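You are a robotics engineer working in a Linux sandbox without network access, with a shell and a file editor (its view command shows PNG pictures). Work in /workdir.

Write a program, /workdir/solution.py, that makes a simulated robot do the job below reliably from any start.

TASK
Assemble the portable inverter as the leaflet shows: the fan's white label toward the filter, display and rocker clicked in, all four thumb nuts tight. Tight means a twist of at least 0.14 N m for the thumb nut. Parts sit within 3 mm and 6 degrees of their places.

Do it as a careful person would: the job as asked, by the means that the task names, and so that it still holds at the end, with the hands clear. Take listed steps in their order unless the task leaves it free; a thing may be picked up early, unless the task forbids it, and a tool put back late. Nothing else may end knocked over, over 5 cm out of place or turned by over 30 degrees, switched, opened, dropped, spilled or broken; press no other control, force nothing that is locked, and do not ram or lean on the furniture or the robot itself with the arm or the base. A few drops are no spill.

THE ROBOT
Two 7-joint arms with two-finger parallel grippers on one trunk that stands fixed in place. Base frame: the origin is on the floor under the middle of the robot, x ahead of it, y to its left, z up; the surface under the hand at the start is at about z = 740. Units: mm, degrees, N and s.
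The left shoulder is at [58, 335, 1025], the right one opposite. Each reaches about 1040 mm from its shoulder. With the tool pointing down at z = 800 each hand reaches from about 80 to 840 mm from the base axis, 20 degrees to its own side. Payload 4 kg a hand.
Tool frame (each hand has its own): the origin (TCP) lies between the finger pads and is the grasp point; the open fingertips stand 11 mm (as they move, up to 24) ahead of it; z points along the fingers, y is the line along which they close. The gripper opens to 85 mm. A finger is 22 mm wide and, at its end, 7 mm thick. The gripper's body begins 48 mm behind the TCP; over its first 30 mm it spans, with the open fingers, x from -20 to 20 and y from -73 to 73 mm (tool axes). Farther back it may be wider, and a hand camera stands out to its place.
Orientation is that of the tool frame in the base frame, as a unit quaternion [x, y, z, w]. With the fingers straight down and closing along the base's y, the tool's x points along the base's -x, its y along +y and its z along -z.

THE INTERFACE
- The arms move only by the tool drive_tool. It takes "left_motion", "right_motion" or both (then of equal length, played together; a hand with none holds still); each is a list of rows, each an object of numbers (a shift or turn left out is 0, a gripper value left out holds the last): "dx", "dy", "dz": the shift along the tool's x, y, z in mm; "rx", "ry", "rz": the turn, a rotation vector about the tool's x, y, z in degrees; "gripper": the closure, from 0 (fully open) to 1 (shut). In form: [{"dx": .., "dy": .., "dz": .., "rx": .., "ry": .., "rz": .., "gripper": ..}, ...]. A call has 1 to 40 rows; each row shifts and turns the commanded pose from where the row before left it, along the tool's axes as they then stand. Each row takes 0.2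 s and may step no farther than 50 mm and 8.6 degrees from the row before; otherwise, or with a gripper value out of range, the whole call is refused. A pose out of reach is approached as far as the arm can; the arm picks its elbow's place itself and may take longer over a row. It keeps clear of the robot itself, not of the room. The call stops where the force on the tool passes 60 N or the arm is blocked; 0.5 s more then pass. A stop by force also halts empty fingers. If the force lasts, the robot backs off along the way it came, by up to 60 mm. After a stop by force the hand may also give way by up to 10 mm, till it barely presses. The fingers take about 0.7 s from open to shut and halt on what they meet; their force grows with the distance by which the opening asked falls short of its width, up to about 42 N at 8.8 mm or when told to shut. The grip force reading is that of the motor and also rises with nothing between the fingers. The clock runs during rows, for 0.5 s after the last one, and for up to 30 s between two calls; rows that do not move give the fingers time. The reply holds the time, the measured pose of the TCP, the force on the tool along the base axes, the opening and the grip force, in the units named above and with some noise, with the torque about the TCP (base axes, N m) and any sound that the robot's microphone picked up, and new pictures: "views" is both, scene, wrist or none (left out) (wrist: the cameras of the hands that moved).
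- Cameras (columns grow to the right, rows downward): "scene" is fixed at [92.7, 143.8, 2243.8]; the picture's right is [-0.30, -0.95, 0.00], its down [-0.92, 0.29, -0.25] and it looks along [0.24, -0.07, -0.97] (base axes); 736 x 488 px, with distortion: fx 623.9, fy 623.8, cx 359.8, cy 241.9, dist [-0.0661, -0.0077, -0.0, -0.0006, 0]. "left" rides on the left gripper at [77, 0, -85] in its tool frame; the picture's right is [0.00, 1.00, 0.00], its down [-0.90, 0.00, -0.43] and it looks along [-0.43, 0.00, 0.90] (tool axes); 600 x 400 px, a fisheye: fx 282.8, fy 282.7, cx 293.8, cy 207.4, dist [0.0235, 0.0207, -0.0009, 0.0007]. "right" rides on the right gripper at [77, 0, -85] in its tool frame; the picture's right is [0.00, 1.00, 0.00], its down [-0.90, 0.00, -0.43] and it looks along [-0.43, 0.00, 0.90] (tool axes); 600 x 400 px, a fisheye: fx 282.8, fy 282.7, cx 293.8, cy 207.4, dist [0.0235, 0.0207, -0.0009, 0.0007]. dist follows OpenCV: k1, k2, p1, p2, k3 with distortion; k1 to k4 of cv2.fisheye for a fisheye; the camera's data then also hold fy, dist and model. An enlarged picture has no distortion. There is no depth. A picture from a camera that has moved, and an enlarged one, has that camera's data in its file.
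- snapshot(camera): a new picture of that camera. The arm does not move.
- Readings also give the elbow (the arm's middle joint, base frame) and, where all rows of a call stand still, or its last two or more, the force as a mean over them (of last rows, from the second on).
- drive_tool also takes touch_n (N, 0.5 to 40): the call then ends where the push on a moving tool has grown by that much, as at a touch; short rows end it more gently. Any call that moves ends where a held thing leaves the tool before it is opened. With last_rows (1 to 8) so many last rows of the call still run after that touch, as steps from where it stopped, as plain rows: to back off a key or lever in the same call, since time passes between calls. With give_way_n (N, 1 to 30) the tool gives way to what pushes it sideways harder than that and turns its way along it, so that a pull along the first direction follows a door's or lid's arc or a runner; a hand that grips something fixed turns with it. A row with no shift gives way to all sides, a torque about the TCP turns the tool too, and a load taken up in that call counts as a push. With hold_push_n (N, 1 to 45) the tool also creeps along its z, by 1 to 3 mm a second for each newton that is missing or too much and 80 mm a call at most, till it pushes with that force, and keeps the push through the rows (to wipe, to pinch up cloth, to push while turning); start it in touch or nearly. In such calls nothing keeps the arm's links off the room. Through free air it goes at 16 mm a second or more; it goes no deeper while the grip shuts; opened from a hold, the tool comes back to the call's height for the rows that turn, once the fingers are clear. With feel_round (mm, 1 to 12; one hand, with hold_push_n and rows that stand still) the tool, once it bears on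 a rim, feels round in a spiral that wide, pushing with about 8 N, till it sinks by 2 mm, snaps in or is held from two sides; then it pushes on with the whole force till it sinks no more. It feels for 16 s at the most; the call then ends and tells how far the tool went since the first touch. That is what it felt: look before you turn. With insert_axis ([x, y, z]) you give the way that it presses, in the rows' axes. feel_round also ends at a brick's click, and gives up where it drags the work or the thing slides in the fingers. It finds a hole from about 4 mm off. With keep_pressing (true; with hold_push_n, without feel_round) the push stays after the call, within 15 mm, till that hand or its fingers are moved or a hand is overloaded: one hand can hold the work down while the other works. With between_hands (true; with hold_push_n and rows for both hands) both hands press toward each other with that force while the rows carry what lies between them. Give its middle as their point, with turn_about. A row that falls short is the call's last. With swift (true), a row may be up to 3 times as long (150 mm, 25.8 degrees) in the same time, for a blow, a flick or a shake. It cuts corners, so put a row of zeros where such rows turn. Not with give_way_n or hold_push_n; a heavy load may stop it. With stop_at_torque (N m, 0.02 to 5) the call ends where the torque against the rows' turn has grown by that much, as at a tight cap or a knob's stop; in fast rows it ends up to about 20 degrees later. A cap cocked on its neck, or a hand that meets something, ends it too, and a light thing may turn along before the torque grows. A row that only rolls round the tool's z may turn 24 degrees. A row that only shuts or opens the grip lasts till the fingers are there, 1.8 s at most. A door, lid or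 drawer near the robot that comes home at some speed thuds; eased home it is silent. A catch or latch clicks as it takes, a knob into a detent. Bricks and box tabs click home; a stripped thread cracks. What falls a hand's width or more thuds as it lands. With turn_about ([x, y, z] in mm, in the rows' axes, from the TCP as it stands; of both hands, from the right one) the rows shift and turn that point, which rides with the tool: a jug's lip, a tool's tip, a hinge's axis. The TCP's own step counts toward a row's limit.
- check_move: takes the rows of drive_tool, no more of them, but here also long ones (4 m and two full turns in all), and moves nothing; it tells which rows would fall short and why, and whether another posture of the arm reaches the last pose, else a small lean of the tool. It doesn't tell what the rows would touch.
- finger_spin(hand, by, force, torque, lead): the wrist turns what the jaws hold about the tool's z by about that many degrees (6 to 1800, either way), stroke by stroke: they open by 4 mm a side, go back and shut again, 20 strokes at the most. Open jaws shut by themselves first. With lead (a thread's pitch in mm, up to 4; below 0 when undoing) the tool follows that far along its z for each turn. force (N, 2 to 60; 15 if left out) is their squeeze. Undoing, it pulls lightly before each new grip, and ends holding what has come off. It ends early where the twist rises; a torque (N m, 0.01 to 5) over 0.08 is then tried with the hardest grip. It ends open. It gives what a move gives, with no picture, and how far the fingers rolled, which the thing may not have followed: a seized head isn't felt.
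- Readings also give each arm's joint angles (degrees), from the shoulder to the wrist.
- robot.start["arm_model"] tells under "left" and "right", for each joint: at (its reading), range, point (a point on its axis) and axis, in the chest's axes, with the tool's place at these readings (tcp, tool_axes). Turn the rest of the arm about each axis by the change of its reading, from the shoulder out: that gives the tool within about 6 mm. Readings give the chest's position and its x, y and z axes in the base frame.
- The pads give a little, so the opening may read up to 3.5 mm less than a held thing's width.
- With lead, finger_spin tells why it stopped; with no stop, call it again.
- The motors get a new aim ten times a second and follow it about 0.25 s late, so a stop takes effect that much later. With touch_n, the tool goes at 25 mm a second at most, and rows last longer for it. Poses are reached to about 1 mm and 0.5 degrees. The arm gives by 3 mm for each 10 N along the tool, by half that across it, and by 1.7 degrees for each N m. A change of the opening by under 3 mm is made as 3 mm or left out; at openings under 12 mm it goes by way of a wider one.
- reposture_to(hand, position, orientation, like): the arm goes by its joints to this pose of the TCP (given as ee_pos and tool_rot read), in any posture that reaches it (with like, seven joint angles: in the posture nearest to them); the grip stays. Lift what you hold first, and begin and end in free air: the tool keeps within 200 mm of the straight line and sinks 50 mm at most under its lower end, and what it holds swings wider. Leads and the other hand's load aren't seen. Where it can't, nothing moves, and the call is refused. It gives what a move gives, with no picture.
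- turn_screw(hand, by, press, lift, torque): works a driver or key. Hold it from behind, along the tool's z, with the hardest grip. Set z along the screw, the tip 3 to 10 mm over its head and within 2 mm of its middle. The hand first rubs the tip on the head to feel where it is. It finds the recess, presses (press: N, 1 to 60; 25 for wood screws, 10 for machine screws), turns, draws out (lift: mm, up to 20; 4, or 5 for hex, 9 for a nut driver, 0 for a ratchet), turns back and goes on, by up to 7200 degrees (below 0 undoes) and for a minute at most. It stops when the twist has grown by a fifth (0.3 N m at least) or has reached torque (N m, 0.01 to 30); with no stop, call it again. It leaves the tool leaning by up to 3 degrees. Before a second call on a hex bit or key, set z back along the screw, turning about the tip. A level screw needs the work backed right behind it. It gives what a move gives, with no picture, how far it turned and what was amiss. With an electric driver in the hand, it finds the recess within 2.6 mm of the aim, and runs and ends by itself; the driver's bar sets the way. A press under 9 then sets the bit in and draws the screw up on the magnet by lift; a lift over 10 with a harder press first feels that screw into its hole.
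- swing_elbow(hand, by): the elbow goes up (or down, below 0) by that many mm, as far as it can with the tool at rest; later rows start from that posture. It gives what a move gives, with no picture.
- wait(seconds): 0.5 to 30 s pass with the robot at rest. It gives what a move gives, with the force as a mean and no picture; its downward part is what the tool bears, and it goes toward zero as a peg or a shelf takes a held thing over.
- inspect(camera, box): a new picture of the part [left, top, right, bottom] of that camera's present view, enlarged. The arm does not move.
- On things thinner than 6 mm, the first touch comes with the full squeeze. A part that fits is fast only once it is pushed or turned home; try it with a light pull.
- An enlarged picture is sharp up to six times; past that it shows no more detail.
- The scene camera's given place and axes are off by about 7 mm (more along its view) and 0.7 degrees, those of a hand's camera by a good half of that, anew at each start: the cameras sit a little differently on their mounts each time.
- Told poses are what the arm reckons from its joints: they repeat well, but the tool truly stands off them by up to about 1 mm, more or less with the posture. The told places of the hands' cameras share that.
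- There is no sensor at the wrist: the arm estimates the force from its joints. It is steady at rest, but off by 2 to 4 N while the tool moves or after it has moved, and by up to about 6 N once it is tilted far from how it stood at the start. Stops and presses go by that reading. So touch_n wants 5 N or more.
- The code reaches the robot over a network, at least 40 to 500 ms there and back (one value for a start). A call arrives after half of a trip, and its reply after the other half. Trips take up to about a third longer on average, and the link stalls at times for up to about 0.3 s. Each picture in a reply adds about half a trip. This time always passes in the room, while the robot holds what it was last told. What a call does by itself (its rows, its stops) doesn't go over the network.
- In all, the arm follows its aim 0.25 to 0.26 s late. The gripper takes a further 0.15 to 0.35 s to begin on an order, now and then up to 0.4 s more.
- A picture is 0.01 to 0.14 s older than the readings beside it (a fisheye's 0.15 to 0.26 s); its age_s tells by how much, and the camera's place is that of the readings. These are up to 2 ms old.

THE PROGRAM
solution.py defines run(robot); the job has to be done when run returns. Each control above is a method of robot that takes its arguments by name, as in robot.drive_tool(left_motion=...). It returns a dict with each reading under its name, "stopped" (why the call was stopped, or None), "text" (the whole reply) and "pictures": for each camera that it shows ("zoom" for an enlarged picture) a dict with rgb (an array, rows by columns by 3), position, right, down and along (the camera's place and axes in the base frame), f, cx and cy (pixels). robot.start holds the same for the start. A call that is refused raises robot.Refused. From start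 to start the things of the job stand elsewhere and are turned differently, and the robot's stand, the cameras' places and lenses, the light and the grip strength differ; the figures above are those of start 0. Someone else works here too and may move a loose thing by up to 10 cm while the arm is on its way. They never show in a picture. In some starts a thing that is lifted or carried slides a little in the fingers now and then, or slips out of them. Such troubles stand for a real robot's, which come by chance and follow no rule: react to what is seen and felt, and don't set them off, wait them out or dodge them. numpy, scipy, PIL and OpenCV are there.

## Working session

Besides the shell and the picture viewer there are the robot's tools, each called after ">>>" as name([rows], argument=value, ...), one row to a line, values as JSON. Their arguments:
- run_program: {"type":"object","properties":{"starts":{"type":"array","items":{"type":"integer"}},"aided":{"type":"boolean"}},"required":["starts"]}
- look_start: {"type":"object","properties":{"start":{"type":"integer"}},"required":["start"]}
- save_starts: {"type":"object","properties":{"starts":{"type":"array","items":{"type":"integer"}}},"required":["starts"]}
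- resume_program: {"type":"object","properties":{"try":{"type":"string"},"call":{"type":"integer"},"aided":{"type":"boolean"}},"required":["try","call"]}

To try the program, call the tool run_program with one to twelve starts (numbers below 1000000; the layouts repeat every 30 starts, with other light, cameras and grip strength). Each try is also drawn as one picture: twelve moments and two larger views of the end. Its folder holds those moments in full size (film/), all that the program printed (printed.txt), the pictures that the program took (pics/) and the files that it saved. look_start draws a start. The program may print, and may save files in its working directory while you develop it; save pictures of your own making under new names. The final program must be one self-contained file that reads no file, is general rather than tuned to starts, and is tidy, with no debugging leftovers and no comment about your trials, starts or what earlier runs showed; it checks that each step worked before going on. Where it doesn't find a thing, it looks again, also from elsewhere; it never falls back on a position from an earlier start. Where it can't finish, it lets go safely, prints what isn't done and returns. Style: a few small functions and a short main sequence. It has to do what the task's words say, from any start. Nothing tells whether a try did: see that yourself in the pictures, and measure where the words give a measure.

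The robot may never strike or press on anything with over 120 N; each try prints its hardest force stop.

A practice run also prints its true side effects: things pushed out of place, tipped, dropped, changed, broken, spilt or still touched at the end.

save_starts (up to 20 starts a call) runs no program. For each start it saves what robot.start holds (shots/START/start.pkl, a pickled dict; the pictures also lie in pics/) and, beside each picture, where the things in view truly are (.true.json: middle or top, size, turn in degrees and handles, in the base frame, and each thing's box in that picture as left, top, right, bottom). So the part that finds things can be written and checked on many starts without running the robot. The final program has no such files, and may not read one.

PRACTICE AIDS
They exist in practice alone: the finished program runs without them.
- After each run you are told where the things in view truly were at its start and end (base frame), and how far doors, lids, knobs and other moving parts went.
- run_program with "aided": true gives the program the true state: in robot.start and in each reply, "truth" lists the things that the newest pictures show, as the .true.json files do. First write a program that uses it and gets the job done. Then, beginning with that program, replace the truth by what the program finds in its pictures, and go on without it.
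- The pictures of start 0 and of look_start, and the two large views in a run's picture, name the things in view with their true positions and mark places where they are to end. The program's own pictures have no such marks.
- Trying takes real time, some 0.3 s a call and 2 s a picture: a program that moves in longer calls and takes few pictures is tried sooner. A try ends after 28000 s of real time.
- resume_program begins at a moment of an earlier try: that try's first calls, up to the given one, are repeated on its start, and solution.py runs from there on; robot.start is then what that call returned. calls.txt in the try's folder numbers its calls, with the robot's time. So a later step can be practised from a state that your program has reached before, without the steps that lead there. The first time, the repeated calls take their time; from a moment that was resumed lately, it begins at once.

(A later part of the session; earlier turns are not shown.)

View /tmp/b.png

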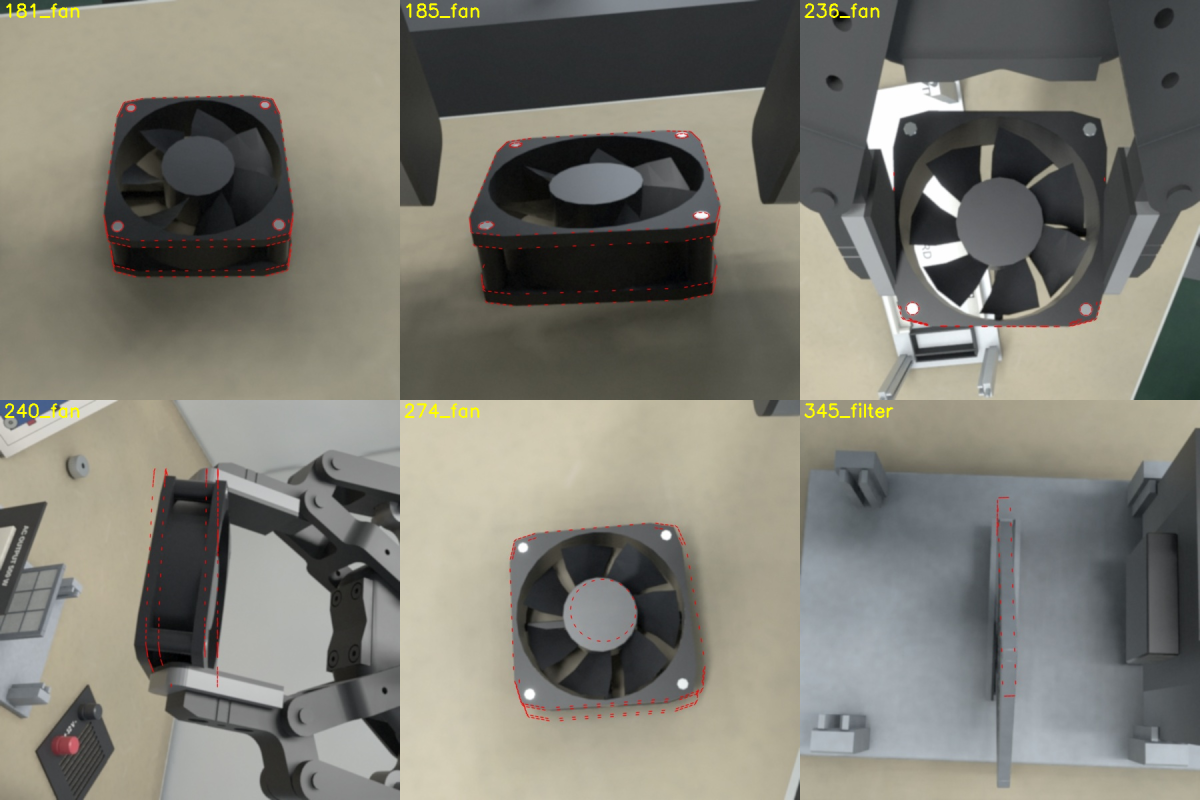

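View /tmp/a.png

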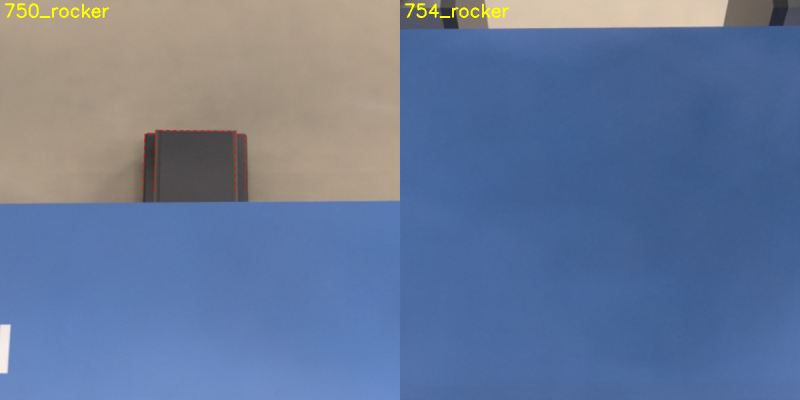

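```bash
cd /workdir && ls && wc -l src/* && cat build.sh && cat dev/fast.py && cat dev/drop.py
```

```text
__pycache__
build.sh
dev
pics
runs
shots
solution.py
src
start0
  172 src/a_geometry.py
  261 src/b_models.py
  233 src/c_edges.py
  230 src/d_find.py
  163 src/e_arm.py
  315 src/f_bench.py
  192 src/g_plan.py
  167 src/h_steps.py
  282 src/i_job.py
 2015 total
#!/bin/sh
# ./build.sh dev|final
cd /workdir
if [ "$1" = final ]; then cat src/*.py | grep -v '#DEV' > solution.py; else cat src/*.py dev/hook.py $2 > solution.py; fi
python -m py_compile solution.py && wc -l solution.py

# nuts are only started
def screw_down(arm,h):
    arm.load=None; arm.call("finger_spin", hand=arm.side, by=170, lead=0.8, torque=TWIST)
@wrap(None,'seat_error')
def _(old,b,arm,thing,place):
    e=old(b,arm,thing,place); return (e[0],e[1]-5*(thing.name=='nut'))

# practice only: lets parts fall on their first carry, and goes on past a failed step
Dev.rng=None; Dev.dropped=set(); Dev.due=None
DROP=os.environ.get('X') or 'rail fan filter board outlet louvre cover display rocker nut'
@wrap(None,'pick_up')
def _(old,b,thing,take):
    if Dev.rng is None:
        Dev.rng=np.random.default_rng(int(abs(b.arms[0].lens['f'])*1000)); Dev.which=set(Dev.rng.choice(DROP.split(),NDROP,replace=False)); print('WILL DROP',Dev.which)
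    old(b,thing,take)
    if thing.name in Dev.dropped or thing.name not in Dev.which: return
    Dev.dropped.add(thing.name); arm=take.arm; u=Dev.rng.random()
    if u>0.3: b.rise(arm)
    if u>0.55:
        d=(b.chassis.centre-thing.centre)[:2]*Dev.rng.uniform(0.1,0.9); arm.move_to(b.drawn_in(arm,shift(*d)@arm.aim))
    print('DROP',thing.name,round(u,2),thing.centre); arm.load=None; thing.lose(); arm.open_to(arm.opening+7)
    raise Trouble(f'the {thing.name} was let fall')
NDROP=6
@wrap(None,'persist')
def _(old,b,step,tries=4):
    if not old(b,step,tries): print('Trouble: GAVE UP'); Dev.k+=1
    return Dev.k<2
```

```bash
cd /workdir && cat src/g_plan*
```

```text
# ---------------------------------------------------------------- choosing grips

PLAY = 9  # the fingers come and go this much wider than the thing
THIN = 6  # rims under this can be pinched at a slant
SMALL = 35  # things under this radius may be taken off the pads' middle
APPROACH, LIFT = 28, 35
MOST_TILT = 62


@dataclass(eq=False)
class Grip:
    pose: np.ndarray  # of the tool, in the thing's frame
    width: float
    cost: float


@dataclass
class Hold:
    """A grip by an arm on a thing at a pose; where the hand leans, the thing swings into line as it is lifted."""
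    arm: Arm
    grip: Grip
    pose: np.ndarray
    lean: float
    cost: float = math.inf

    def tool(self):
        """The tool's pose in the thing's frame."""
        rising_tip = shift(0, -np.sign(self.lean) * self.grip.width / 2, 18)
        return self.grip.pose @ moved(np.eye(4), rising_tip, (0, 0, 0, self.lean, 0, 0))

    @property
    def width(self):
        return self.grip.width + 12 * math.tan(math.radians(abs(self.lean))) * (self.grip.width < THIN)


@functools.cache
def grips_of(shape):
    """All grips on the shape's pinches, from every side where the hand clears the shape."""
    grips, small = {}, shape.radius < SMALL
    for pinch, quarter, side in itertools.product(shape.pinches, range(0, 360, 90), SIDES):
        closing, axes = side * np.eye(3)[pinch.axis], shift(*pinch.point)
        along = turn(*closing * quarter)[:3, (pinch.axis + 1) % 3]
        axes[:3, :3] = np.stack([np.cross(closing, along), closing, along], 1)
        for slant, aside in itertools.product(range(-45, 46, 15), (0, 7, -7) if small else (0,)):
            cos, _, sin, _ = turn(y=slant)[0]
            depth = (pinch.depth + aside * sin - 11 * abs(sin)) / cos
            pose = axes @ turn(y=slant) @ shift(aside, 0, depth - tip_z(pinch.width))
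            cost = pinch.cost + abs(aside) + abs(slant) / 5 * (pinch.width < THIN)
            if (depth > -1 or not small) and not rubs(shape, pose, pinch.width):
                for same in (symmetry @ pose for symmetry in shape.symmetries):
                    grips[tuple(np.round(same + 1e-4, 2).flat)] = Grip(same, pinch.width, cost)
    return list(grips.values())


def grip_in(arm):
    """The grip that a hand now has on its load."""
    return Grip(inverse(arm.hold), arm.grip.width, 0.0)


def open_hand(width):
    return hand_shape(min(85, round(width + PLAY)))


def rubs(shape, tool, width):
    """Whether the open hand meets the very shape that it is to grip."""
    return gap(tool, open_hand(width), [(np.eye(4), shape)]) < 0.5


def crowding(bench, arm, tool, width, thing):
    """A cost for the neighbours of an open hand; inf where it doesn't fit or has no way there."""
    hand, obstacles = open_hand(width), bench.pairs(thing) + bench.room
    if gap(tool, hand, [(np.eye(4), bench.table)]) < 0.3:
        return math.inf
    clearance, before = gap(tool, hand, obstacles, 8), tool @ shift(z=-APPROACH)
    if clearance < 0.3 or min(gap(shift(z=z) @ before, hand, obstacles, 1) for z in (0, 40)) < 0.3:
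        return math.inf
    above, parked = [bench.drawn_in(arm, shift(z=z) @ before) for z in (110, 170)], (bench.other(arm).parking, hand_shape(85))
    if arm.strain(tool, before, above[0]) == math.inf or min(gap(pose, hand_shape(85), [parked, *bench.room]) for pose in above) < 10:
        return math.inf
    misses = sum(apart(missed, tool)[0] < 15 and abs(missed[:, 1] @ tool[:, 1]) > 0.9 for missed in bench.missed)
    across = max(0, -arm.sign * apply(tool, (0, 0, -WRIST_TO_TCP))[1] - 50)
    return (8 - clearance) / 2 + 8 * misses + across / 60


def holds_at(bench, thing, poses, among=None, headroom=50, most_tilt=MOST_TILT, most_cost=math.inf, leans=(0,)):
    """For each arm and grip, the cheapest hold on the thing at any of these poses."""
    holds = {}
    for arm, grip in itertools.product(bench.arms, grips_of(thing.shape)) if among is None else among:
        options = [Hold(arm, grip, pose, lean) for pose in poses for lean in leans if (abs(lean) <= 8 or grip.width < THIN)
                   and arccos(-pose[2, :3] @ grip.pose[:3, :3] @ turn(x=lean)[:3, 2]) <= most_tilt and grip.cost <= most_cost]
        for hold in options:
            tool = hold.pose @ hold.tool
            strain = arm.strain(tool, shift(z=headroom) @ tool)
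            hold.cost = grip.cost / 2 + strain + (arccos(-tool[2, 2]) / 15) ** 1.5 + abs(hold.lean)
        for hold in sorted((hold for hold in options if hold.cost < math.inf), key=lambda hold: hold.cost):
            hold.cost += crowding(bench, arm, hold.pose @ hold.tool, hold.width, thing)
            if hold.cost < math.inf and not (hold.lean and rubs(thing.shape, hold.tool, hold.width)):
                holds[arm, grip] = hold
                break
    return holds


def takes_of(bench, thing):
    """The holds on a thing where it lies; the hand may lean to get there, on a thin rim even far."""
    return holds_at(bench, thing, [thing.pose], headroom=LIFT, leans=(-4, 4, *range(-56, 57, 8)))


def best_carry(takes, gives):
    """The cheapest (cost, take, give) with one arm and grip, or None."""
    def carry(take, give):
        first, last = (take.arm.posture(hold.pose @ hold.tool) for hold in (take, give))
        travel = np.abs(last - first).max() / 120 + np.abs(first - take.arm.joints).max() / 300
        return take.cost + give.cost + travel, take, give

    return min((carry(takes[key], gives[key]) for key in takes if key in gives), key=lambda way: way[0], default=None)


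def cheapest(holds, count):
    """The best few holds of each arm."""
    ranked = sorted(holds, key=lambda key: holds[key].cost)
    return {key: holds[key] for side in ("right", "left") for key in [key for key in ranked if key[0].side == side][:count]}


def free_spots(bench, thing, rest):
    """Poses for the thing on the open table, the roomy ones between the arms first."""
    open_table = bench.open_table & ~footprint(bench.pairs(thing))
    room = ndimage.distance_transform_edt(open_table) * CELL
    merit = 4 * np.minimum(room, max(70, thing.shape.radius)) - np.linalg.norm(GRID - (430, 0), axis=2)
    for _ in range(8):
        place = GRID[np.unravel_index(merit.argmax(), merit.shape)]
        merit[np.linalg.norm(GRID - place, axis=2) < 60] = -np.inf
        poses = [thing.shape.lying(rest, *place, yaw) for yaw in range(0, 360, 30)]
        yield [pose for pose in poses if open_table[footprint([(pose, thing.shape)], 15)].all()]


def best_relay(bench, thing, takes, gives):
    """A carry to a spot on the table from where another carry reaches the goal, or None."""
    rest, gives = thing.shape.rests[0], cheapest(gives, 8)
    takes = cheapest({key: take for key, take in takes.items() if arccos(-rest[2] @ take.grip.pose[:, 2]) <= MOST_TILT}, 16)
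    for poses in free_spots(bench, thing, rest):
        relays = []
        for pose in poses:
            second = best_carry(holds_at(bench, thing, [pose], gives), gives)
            first = second and best_carry(takes, holds_at(bench, thing, [pose], takes))
            if first:
                relays.append((first[0] + second[0], *first[1:]))
        if relays:
            return min(relays, key=lambda way: way[0])
    return None


def best_tipping(bench, thing, takes):
    """A carry that brings the thing to just over the table a quarter turn nearer to upright, or None."""
    for rest in (rest for rest in thing.shape.rests if rest[2, 2] > thing.pose[2, 2] + 0.5):
        for poses in free_spots(bench, thing, rest):
            facing_an_arm = [shift(z=9) @ pose for pose in poses if abs(pose[0, 2]) < 0.3]
            if carry := best_carry(takes, holds_at(bench, thing, facing_an_arm, takes)):
                return carry
    return None


def meeting_pose(bench, thing, take, give):
    """The (cost, pose) of the thing in the air at which both arms reach their grips best."""
    def cost(pose):
        tools = [(hold.arm, pose @ hold.grip.pose) for hold in (take, give)]
        wrists_apart = sum(arm.sign * apply(tool, (0, 0, -WRIST_TO_TCP))[1] for arm, tool in tools)
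        if wrists_apart < 260:
            return math.inf
        return sum(2 * arm.strain(tool, tool @ shift(z=-90)) + 3 * (1 + tool[2, 2]) ** 2 for arm, tool in tools)

    turns = Rotation.random(500, 0).as_rotvec(degrees=True)
    poses = [shift(x, 0, 1010) @ turn(*spin) @ shift(*-thing.shape.middle) for x in (430, 520) for spin in turns]
    return min(((cost(pose), pose) for pose in poses), key=lambda meeting: meeting[0])


def best_handover(bench, thing, takes, gives):
    """The cheapest (take, give, meeting pose) with two different arms, or None."""
    def clearance(take, give):
        return min(gap(take.grip.pose, hand(take.grip.width), [(give.grip.pose, hand(give.grip.width))], 12)
                   for hand in (open_hand, hand_shape))

    pairs = [(take, give) for take in takes.values() for give in cheapest(gives, 12).values() if take.arm is not give.arm]
    clear = (pair for pair in sorted(pairs, key=lambda pair: pair[0].cost + pair[1].cost) if clearance(*pair) > 4)
    ranked = sorted(itertools.islice(clear, 60), key=lambda pair: pair[0].cost + pair[1].cost - clearance(*pair) / 3)
    for take, give in ranked[:20]:
        cost, pose = meeting_pose(bench, thing, take, give)
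        if cost < 12:
            return take, give, pose
    return None
```

```bash
cd /workdir && cat src/h_steps*
```

```text
# ---------------------------------------------------------------- handling things

PITCH = 0.8
TWIST = 0.25  # N m, well over the 0.14 that count as tight


def close_on(thing, hold):
    arm, grip = hold.arm, hold.grip
    arm.open_to(grip.width - 10)
    if not max(1, grip.width - 4) < arm.opening < hold.width + 2:
        raise Trouble(f"the fingers did not close on the {thing.name}")
    drawn_out = 11 * (1 - math.cos(math.radians(hold.lean)))  # as it swings into line
    arm.load, arm.grip, arm.hold = thing, grip, shift(z=drawn_out) @ inverse(grip.pose)


def let_go(arm):
    """Opens a little and backs off."""
    arm.load = None
    arm.open_to(arm.opening + PLAY)
    arm.move_to(arm.pose @ shift(z=-APPROACH), 10)


def look_at(bench, arm, thing, margin, spans):
    planned = thing.pose
    bench.refit(thing, [arm.view(thing.centre, thing.shape.radius + margin)], spans)
    if apart(planned, thing.pose)[1] > 20:
        thing.doubted = False
        raise Trouble(f"the {thing.name} lies another way than it seemed")


def reach_for(bench, thing, hold, spans):
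    """Closes in on a thing that the hand is facing, looking at it on the way, and grips it."""
    arm, tool = hold.arm, hold.tool
    look_at(bench, arm, thing, 25, spans(8))
    arm.open_to(hold.width + PLAY)
    arm.move_to(thing.pose @ tool @ shift(z=-APPROACH), 18)
    look_at(bench, arm, thing, 12, spans(3))
    arm.move_to(thing.pose @ tool @ shift(z=3 - APPROACH))
    arm.feel_to(thing.pose @ tool, 4)
    if apart(arm.pose, thing.pose @ tool)[0] > 1.5:
        raise Trouble(f"something is in the way of the {thing.name}")
    close_on(thing, hold)


def take_hold(bench, thing, take):
    tool = thing.pose @ take.tool
    bench.park(bench.other(take.arm))
    bench.missed.append(tool)
    bench.travel(take.arm, tool @ shift(z=-APPROACH))
    thing.doubted = True
    reach_for(bench, thing, take, lambda mm: bench.spans(thing, thing.pose, mm))
    thing.doubted = False
    bench.missed.pop()


def unscrew(arm):
    """Spins a nut off its stud, and ends holding it."""
    nut, arm.load = arm.load, None
    for _ in range(6):
        arm.call("finger_spin", hand=arm.side, by=-1800, lead=-PITCH, torque=2 * TWIST)
        if arm.opening < arm.grip.width + 2:
            arm.load, nut.pose = nut, arm.pose @ arm.hold
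            return
    raise Trouble("the nut does not come off")


def pick_up(bench, thing, take):
    take_hold(bench, thing, take)
    if thing.name == "nut" and gap(thing.pose, thing.shape, [(bench.chassis.pose, bench.chassis.shape)]) < -2.5:
        unscrew(take.arm)
    take.arm.move_to(shift(z=LIFT) @ take.arm.aim, 7)


def measure_load(bench, arm, views):
    """Finds how the thing sits in the fingers now; it slides and swings mostly along the pads."""
    pads, rock = arm.pose @ shift(z=tip_z(arm.opening) - 5), 2 * (arm.grip.width > THIN)
    bench.refit(arm.load, views, (8, 0.7, 8, rock, 14, rock), (20, 1, 20, 15, 40, 15), pivot=pads)
    arm.hold = inverse(arm.pose) @ arm.load.pose


def put_down(bench, arm, pose):
    """Lowers the load until it touches, and lets go."""
    thing = arm.load
    pose = shift(z=TABLE_Z - apply(pose, thing.shape.corners)[:, 2].min()) @ pose
    bench.travel(arm, pose @ inverse(arm.hold))
    view = arm.view(thing.centre, thing.shape.radius + 15)
    with contextlib.suppress(Trouble):
        measure_load(bench, arm, [view])
        pose = min((pose @ way for way in (np.eye(4), *thing.shape.twins)), key=lambda way: apart(way, thing.pose)[1])
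        arm.move_to(shift(z=25) @ pose @ inverse(arm.hold), 15)
    arm.feel_to(shift(z=-0.5) @ pose @ inverse(arm.hold))
    if not arm.load or thing.pose[2, 3] > pose[2, 3] + thing.shape.radius:
        raise Trouble(f"the {thing.name} did not get to the table")
    let_go(arm)
    thing.pose = pose


def relocate(bench, thing, take, give):
    pick_up(bench, thing, take)
    put_down(bench, give.arm, give.pose)


def hand_over(bench, giver, give, meeting):
    thing, taker = giver.load, give.arm
    bench.travel(giver, meeting @ inverse(giver.hold))
    measure_load(bench, giver, [giver.view(thing.centre, thing.shape.radius + 15)])
    if gap(thing.pose @ give.grip.pose, open_hand(give.width), giver.bodies()[:1]) < 1 or apart(thing.pose, meeting)[1] > 30:
        set_aside(bench, giver)
        return
    bench.travel(taker, thing.pose @ give.grip.pose @ shift(z=-130))
    taker.move_to(thing.pose @ give.grip.pose @ shift(z=-90), 15)
    reach_for(bench, thing, give, lambda mm: (mm, mm, mm, 0, 0, 0))
    let_go(giver)
    giver.move_to(giver.aim @ shift(z=-60))
    bench.park(giver)


def set_aside(bench, arm):
    """Puts the load on a free spot of the table, lying in any way that the hand allows."""
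    thing, grip = arm.load, grip_in(arm)
    for rest in (*thing.shape.rests, turn(*rotation_of(thing.pose))):
        for poses in free_spots(bench, thing, rest):
            for hold in holds_at(bench, thing, [shift(z=4) @ pose for pose in poses], [(arm, grip)], most_tilt=80).values():
                put_down(bench, arm, hold.pose)
                return
    raise Trouble(f"there is no place to put the {thing.name} down")


def regrip(bench, thing, takes, gives):
    """Brings the thing nearer to a hold that suits: by way of the table, from hand to hand, or at least out of its spot."""
    if carry := best_relay(bench, thing, takes, gives):
        relocate(bench, thing, *carry[1:])
        return
    spots = (holds_at(bench, thing, poses) for poses in free_spots(bench, thing, thing.shape.rests[0]))
    for holds in itertools.chain([gives], itertools.islice(spots, 2)):
        if handover := best_handover(bench, thing, takes, holds):
            take, give, meeting = handover
            pick_up(bench, thing, take)
            hand_over(bench, take.arm, give, meeting)
            return
    if carry := best_tipping(bench, thing, takes):
        relocate(bench, thing, *carry[1:])
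    else:
        pick_up(bench, thing, min(takes.values(), key=lambda take: take.cost))


def fetch(bench, thing, goals, **limits):
    """Gets the thing into a hand that can bring it to one of the goals; returns that hold."""
    for _ in range(6):
        if arm := bench.holder(thing):
            for give in holds_at(bench, thing, goals, [(arm, grip_in(arm))], **limits).values():
                return give
            set_aside(bench, arm)
        if thing.pose is None:
            raise Trouble(f"the {thing.name} is not in sight")
        gives = holds_at(bench, thing, goals, **limits)
        takes = takes_of(bench, thing)
        if not takes or not gives:
            raise Trouble(f"no hand gets at the {thing.name} and its place")
        carry = best_carry(takes, gives)
        if carry and carry[1].cost < min(take.cost for take in takes.values()) + 12:
            pick_up(bench, thing, carry[1])
            return carry[2]
        regrip(bench, thing, takes, gives)
    raise Trouble(f"the {thing.name} can't be taken the right way round")
```

```bash
cd /workdir && cat src/i_job*
```

```text
# ---------------------------------------------------------------- the job

@dataclass
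class Seat:
    name: str
    pose: np.ndarray  # in the chassis
    entry: float  # how far above its seat the part first meets something
    short: float = 0.0  # how far above its seat the part is let go
    clicks: bool = False
    upright: bool = False  # whether the hand has to stand straight over it

    def goals(self, chassis, shape):
        return [shift(z=self.short) @ chassis.pose @ self.pose @ symmetry for symmetry in shape.symmetries]

    @property
    def limits(self):
        return {"headroom": max(APPROACH, CLEAR_Z - self.pose[2, 3])} | ({"most_tilt": 6, "most_cost": 0} if self.upright else {})


COVER_TOP = 84.0
CLEAR_Z = 107.0  # parts pass over the studs at this height in the chassis
UPRIGHT_REACH = 710.0
SEATS = [Seat("rail", shift(-8.03, 39.15, FLOOR_Z), 14),
         Seat("rail", shift(-8.03, -39.15, FLOOR_Z) @ turn(z=180), 14),
         Seat("fan", shift(96.33, 0, FLOOR_Z), 14),
         Seat("filter", shift(112.4, 0, FLOOR_Z), 14, short=8.5),
         Seat("board", shift(-8.03, 0, 13.5), 11),
         Seat("outlet", shift(-STUD_X, 0, FLOOR_Z), 77),
         Seat("louvre", shift(STUD_X, 0, FLOOR_Z), 77),
         Seat("cover", shift(0, 0, COVER_TOP - 77.44), 77),
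         Seat("display", shift(-80.25, 0, COVER_TOP - 11.1), 12, clicks=True, upright=True),
         Seat("rocker", shift(80.2, 0, COVER_TOP - 11.1), 12, clicks=True, upright=True),
         *(Seat("nut", shift(a * STUD_X, b * STUD_Y, COVER_TOP), 9, short=4.5, upright=True)
           for a, b in ((1, 1), (-1, -1), (1, -1), (-1, 1)))]


def stud_reach(bench, pose):
    """How far the worst stud is from its nearer shoulder."""
    studs = apply(pose, [seat.pose[:3, 3] for seat in SEATS if seat.name == "nut"])
    return max(min(math.dist(stud[:2], arm.shoulder[:2]) for arm in bench.arms) for stud in studs)


def draw_near(bench):
    """Slides the chassis a little by a post if an upright hand can't reach all studs, once there is room."""
    def cost(pose):
        return max(stud_reach(bench, pose), UPRIGHT_REACH - 15) + sum(apart(pose, chassis.pose)) / 10

    chassis = bench.chassis
    if stud_reach(bench, chassis.pose) < UPRIGHT_REACH or any(arm.load for arm in bench.arms):
        return
    goals = [shift(*turn(z=way)[:3, 0] * -mm) @ bench.first_place @ turn(z=yaw)
             for way, mm, yaw in itertools.product((-40, -20, 0, 20, 40), (20, 30, 38), range(-16, 17, 4))]
    takes = holds_at(bench, chassis, [chassis.pose], headroom=APPROACH, most_tilt=20)
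    for goal in sorted(goals, key=cost):
        if stud_reach(bench, goal) < UPRIGHT_REACH - 6 and gap(goal, chassis.shape, bench.pairs(chassis) + bench.room) > 15:
            ways = {grip: apart(chassis.pose @ grip.pose, goal @ grip.pose)[0] for grip in grips_of(chassis.shape)}
            leading = [(arm, grip) for arm, grip in takes if ways[grip] > 0.7 * max(ways.values())]
            if carry := best_carry(takes, holds_at(bench, chassis, [goal], leading, headroom=APPROACH)):
                arm = carry[1].arm
                take_hold(bench, chassis, carry[1])
                arm.feel_to(goal @ arm.grip.pose, 2, touch=20)
                let_go(arm)
                bench.refit(chassis, [arm.view(chassis.centre, 150)], flat(10, 6))
                return


def clear_round(bench, cover, place):
    """Moves aside the small parts that would be hard to get at with the cover in place."""
    for thing in bench.things:
        if thing.shape.radius < SMALL and thing.pose is not None and gap(thing.pose, thing.shape, [(place, cover.shape)], 90) < 90:
            lying, cover.pose = cover.pose, place
            later = min((take.cost for take in takes_of(bench, thing).values()), default=math.inf)
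            cover.pose = lying
            take = min(takes_of(bench, thing).values(), key=lambda hold: hold.cost, default=None)
            if take and later > take.cost + 5:
                pick_up(bench, thing, take)
                set_aside(bench, take.arm)


def side_view(bench, arm, point, radius):
    """The parked hand's view, matched to where the working hand sees the chassis; [] if unclear."""
    view, chassis = bench.other(arm).view(point, radius), bench.chassis
    view.block(*arm.bodies()[0])
    found = fit([view], chassis.shape, chassis.pose, flat(6, 1), bench.pairs(chassis))
    view.pose = chassis.pose @ inverse(found.pose) @ view.pose
    return [view] if found.support > 0.4 else []


def find_place(bench, arm, seat, place):
    """Carries the part over the chassis and measures where its place is."""
    chassis = bench.chassis
    aside = -170 * np.sign(chassis.pose[0, 1]) * (seat.name == "cover")  # the cover would hide the chassis
    bench.travel(arm, chassis.pose @ shift(y=aside) @ place @ inverse(arm.hold))
    bench.refit(chassis, [arm.view(chassis.centre, 150)], flat(10, 4))
    if seat.name == "nut":  # the cover has some play round the studs
        view = arm.view(apply(chassis.pose @ place, (0, 0, 4)), 20)
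        stud = fit([view], stud_shape(), chassis.pose @ place, flat(2, 0), bench.pairs(chassis))
        if stud.support > 0.45:
            return inverse(chassis.pose) @ stud.pose
    return place


def hold_suits(bench, arm, seat, place):
    """Whether the part, which may have slid in the fingers, can be set in as it sits there."""
    slide, swing = apart(arm.hold, inverse(arm.grip.pose))
    if slide < 3 and swing < 4:
        return True
    goal = shift(z=seat.short) @ bench.chassis.pose @ place
    return not seat.upright and bool(holds_at(bench, arm.load, [goal], [(arm, grip_in(arm))], **seat.limits))


def line_up(bench, arm, seat, place):
    """Brings the held part to just over its place in the chassis, by sight; tells whether the hold suits."""
    thing, chassis = arm.load, bench.chassis
    for low in (False, True, True, True):
        view = arm.view(thing.centre, thing.shape.radius + 30)
        in_sight = visible_marks(view, chassis.shape, chassis.pose, bench.pairs(chassis)).sum()
        if low and in_sight > 60 and seat.name not in ("cover", "nut"):
            with contextlib.suppress(Trouble):
                bench.refit(chassis, [view], flat(1.5, 0))
        measure_load(bench, arm, [view, *side_view(bench, arm, (thing.centre + chassis.centre) / 2, 130)])
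        if not hold_suits(bench, arm, seat, place):
            return False
        over = shift(z=seat.entry + 4) @ chassis.pose @ place
        off = np.abs(apply(over, thing.shape.corners) - apply(thing.pose, thing.shape.corners)).max()
        if not low:
            arm.move_to(shift(z=CLEAR_Z - place[2, 3]) @ chassis.pose @ place @ inverse(arm.hold), 12)
        arm.feel_to(over @ inverse(arm.hold), 5)
        if off < 1:
            break
    return True


def work_in(bench, arm, seat, goal_z):
    """Feels round with a part that has caught, and pushes one that sticks; tells whether it went in straight."""
    thing, low_enough = arm.load, goal_z + (7.5 if seat.clicks else 2.2)
    if arm.pose[2, 3] < low_enough:
        return True
    for force, feeling in ((16, {}), (12, {"feel_round": 3}), (22, {})):
        entered = arm.pose[2, 3] < goal_z + seat.entry - seat.short - 2
        if arm.pose[2, 3] > low_enough and (entered or feeling):
            arm.push_down(force, **feeling)
    hold = arm.hold
    with contextlib.suppress(Trouble):
        measure_load(bench, arm, [arm.view(thing.centre, thing.shape.radius + 30), *side_view(bench, arm, thing.centre, 110)])
    if arm.pose[2, 3] > low_enough or arccos(thing.pose[2, 2]) > 7:
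        return False
    arm.hold, thing.pose = hold, arm.pose @ hold
    return True


def lower(bench, arm, seat, place):
    """Lowers the held part into its place; tells whether it went in."""
    goal = shift(z=seat.short) @ bench.chassis.pose @ place @ inverse(arm.hold)
    entered = max(0.0, seat.entry - seat.short - 6)
    for height, step in ((entered, 1.5), (min(entered, 10), 4), (-1, 1.5)):
        if arm.feel_to(shift(z=height) @ goal, step, touch=10):
            break
    went_in = work_in(bench, arm, seat, goal[2, 3])
    if went_in and seat.clicks:
        arm.push_down(45)
    return went_in


def press(bench, arm, thing, seat, place):
    """Presses a part home from above, with the fingertips on its rim; returns the arm that did it."""
    seated = bench.chassis.pose @ place
    above = shift(z=APPROACH) @ seated
    holds = holds_at(bench, thing, [above], headroom=0, most_tilt=20, most_cost=6)
    if not holds:
        raise Trouble(f"no hand gets onto the {thing.name}")
    hold = min(holds.values(), key=lambda hold: 5 * hold.cost + sum(apart(above @ hold.grip.pose, hold.arm.pose)) / 40)
    opening, tool = max(0, round(hold.grip.width - 6.5)), above @ hold.grip.pose
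    if hold.arm is not arm or apart(tool, arm.pose)[1] > 25:
        arm = hold.arm
        bench.park(bench.other(arm))
        bench.travel(arm, tool)
    arm.move_to(tool, 10)
    arm.open_to(opening)
    clearance = gap(tool, finger_shape(opening), [(thing.pose, thing.shape)])
    arm.move_to(shift(z=2 - clearance) @ tool, 3)
    for force in (10, 45 if seat.clicks else 30):
        arm.push_down(force)
    if seat.clicks and not bench.clicks:
        arm.feel_to(shift(z=-5) @ arm.aim, 1, touch=10)
    thing.pose = shift(z=max(0, gap(arm.pose, finger_shape(opening), [(seated, thing.shape)]))) @ seated
    arm.move_to(tool, 6)
    return arm


def screw_down(arm, height):
    """Spins the held nut down from a height till the twist stops the hand twice running."""
    nut, arm.load, stops, rolled = arm.load, None, 0, 0
    for _ in range(7):
        reply = arm.call("finger_spin", hand=arm.side, by=1800, lead=PITCH, torque=TWIST)
        stops = stops + 1 if "torque asked" in (reply["stopped"] or "") else 0
        rolled += reply["fingers rolled"]
        if stops >= 2 and reply["fingers rolled"] < 20:
            nut.pose = shift(z=-min(height, PITCH * rolled / 360)) @ nut.pose
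            return
    raise Trouble("the nut does not get tight")


def seat_error(bench, arm, thing, place):
    """Looks at a part that was let go; tells how far it is off its place sideways and upward."""
    seated = bench.chassis.pose @ place
    felt_home = thing.pose[2, 3] < seated[2, 3] + 1.2  # touch judges the last millimetres better than sight
    arm.open_to(60)
    views = [arm.view(thing.centre, thing.shape.radius + 20), *side_view(bench, arm, thing.centre, 110)]
    bench.refit(thing, views, (3, 3, 3, 3, 3, 3), (4, 4, 12, 8, 8, 4), (10, 10, 12, 20, 20, 8))
    off = apply(thing.pose, thing.shape.corners) - apply(seated, thing.shape.corners)
    errors = np.array([np.linalg.norm(off.mean(0)[:2]), (off[:, 2].max() + off[:, 2].mean()) / 2])
    return errors - 2.2 * felt_home


def settle(bench, arm, seat, place):
    """Lets go of the part and presses it while it stands proud; tells whether it sits as it should."""
    thing = arm.load
    if seat.name == "nut":
        screw_down(arm, seat.short)
    let_go(arm)
    for presses in range(3):
        aside, proud = seat_error(bench, arm, thing, place)
        if aside < 2.5 and proud < 1.8 and (bench.clicks or not seat.clicks):
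            return True
        if aside > 3 or proud > seat.entry - 2 or seat.name == "nut" or presses == 2:
            return False
        arm = press(bench, arm, thing, seat, place)


def mount(bench, seat):
    chassis = bench.chassis
    draw_near(bench)
    thing = min(bench.named(seat.name), key=lambda it: -1 if bench.holder(it) else math.inf if it.pose is None
                else apart(it.pose, chassis.pose @ seat.pose)[0])
    if seat.name == "cover" and not bench.holder(thing):
        clear_round(bench, thing, chassis.pose @ seat.pose)
    for _ in range(4):
        give = fetch(bench, thing, seat.goals(chassis, thing.shape), **seat.limits)
        arm = give.arm
        bench.clicks.clear()
        place = find_place(bench, arm, seat, inverse(chassis.pose) @ shift(z=-seat.short) @ give.pose)
        if not line_up(bench, arm, seat, place):
            set_aside(bench, arm)
        elif lower(bench, arm, seat, place) and settle(bench, arm, seat, place):
            bench.build_in(thing, seat.pose)
            return
    raise Trouble(f"the {seat.name} does not sit in its place")


def stand_clear(bench):
    """Takes the hands up and away from whatever they were at; a load stays in its hand."""
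    for arm in sorted(bench.arms, key=lambda arm: bool(arm.load)):
        with contextlib.suppress(Trouble, arm.robot.Refused):
            if not arm.load and gap(*arm.bodies()[0], bench.pairs()) < 15:
                let_go(arm)
            bench.park(arm)


def persist(bench, step, tries=6):
    """Does a step; when it goes wrong, looks at everything anew and tries again."""
    for attempt in range(tries):
        try:
            if attempt or bench.first_place is None:
                bench.survey()
            step()
            return True
        except (Trouble, bench.arms[0].robot.Refused) as trouble:
            print(f"Trouble: {trouble}")
            stand_clear(bench)
    return False


def run(robot):
    bench, seats = Bench(robot), list(SEATS)
    while seats and persist(bench, lambda: mount(bench, seats[0])):
        seats.pop(0)
    for arm in bench.arms:
        if arm.load:
            persist(bench, lambda: arm.load and set_aside(bench, arm), tries=2)
    stand_clear(bench)
    print("Not done: " + ", ".join(seat.name for seat in seats) if seats else "The inverter is assembled.")
```

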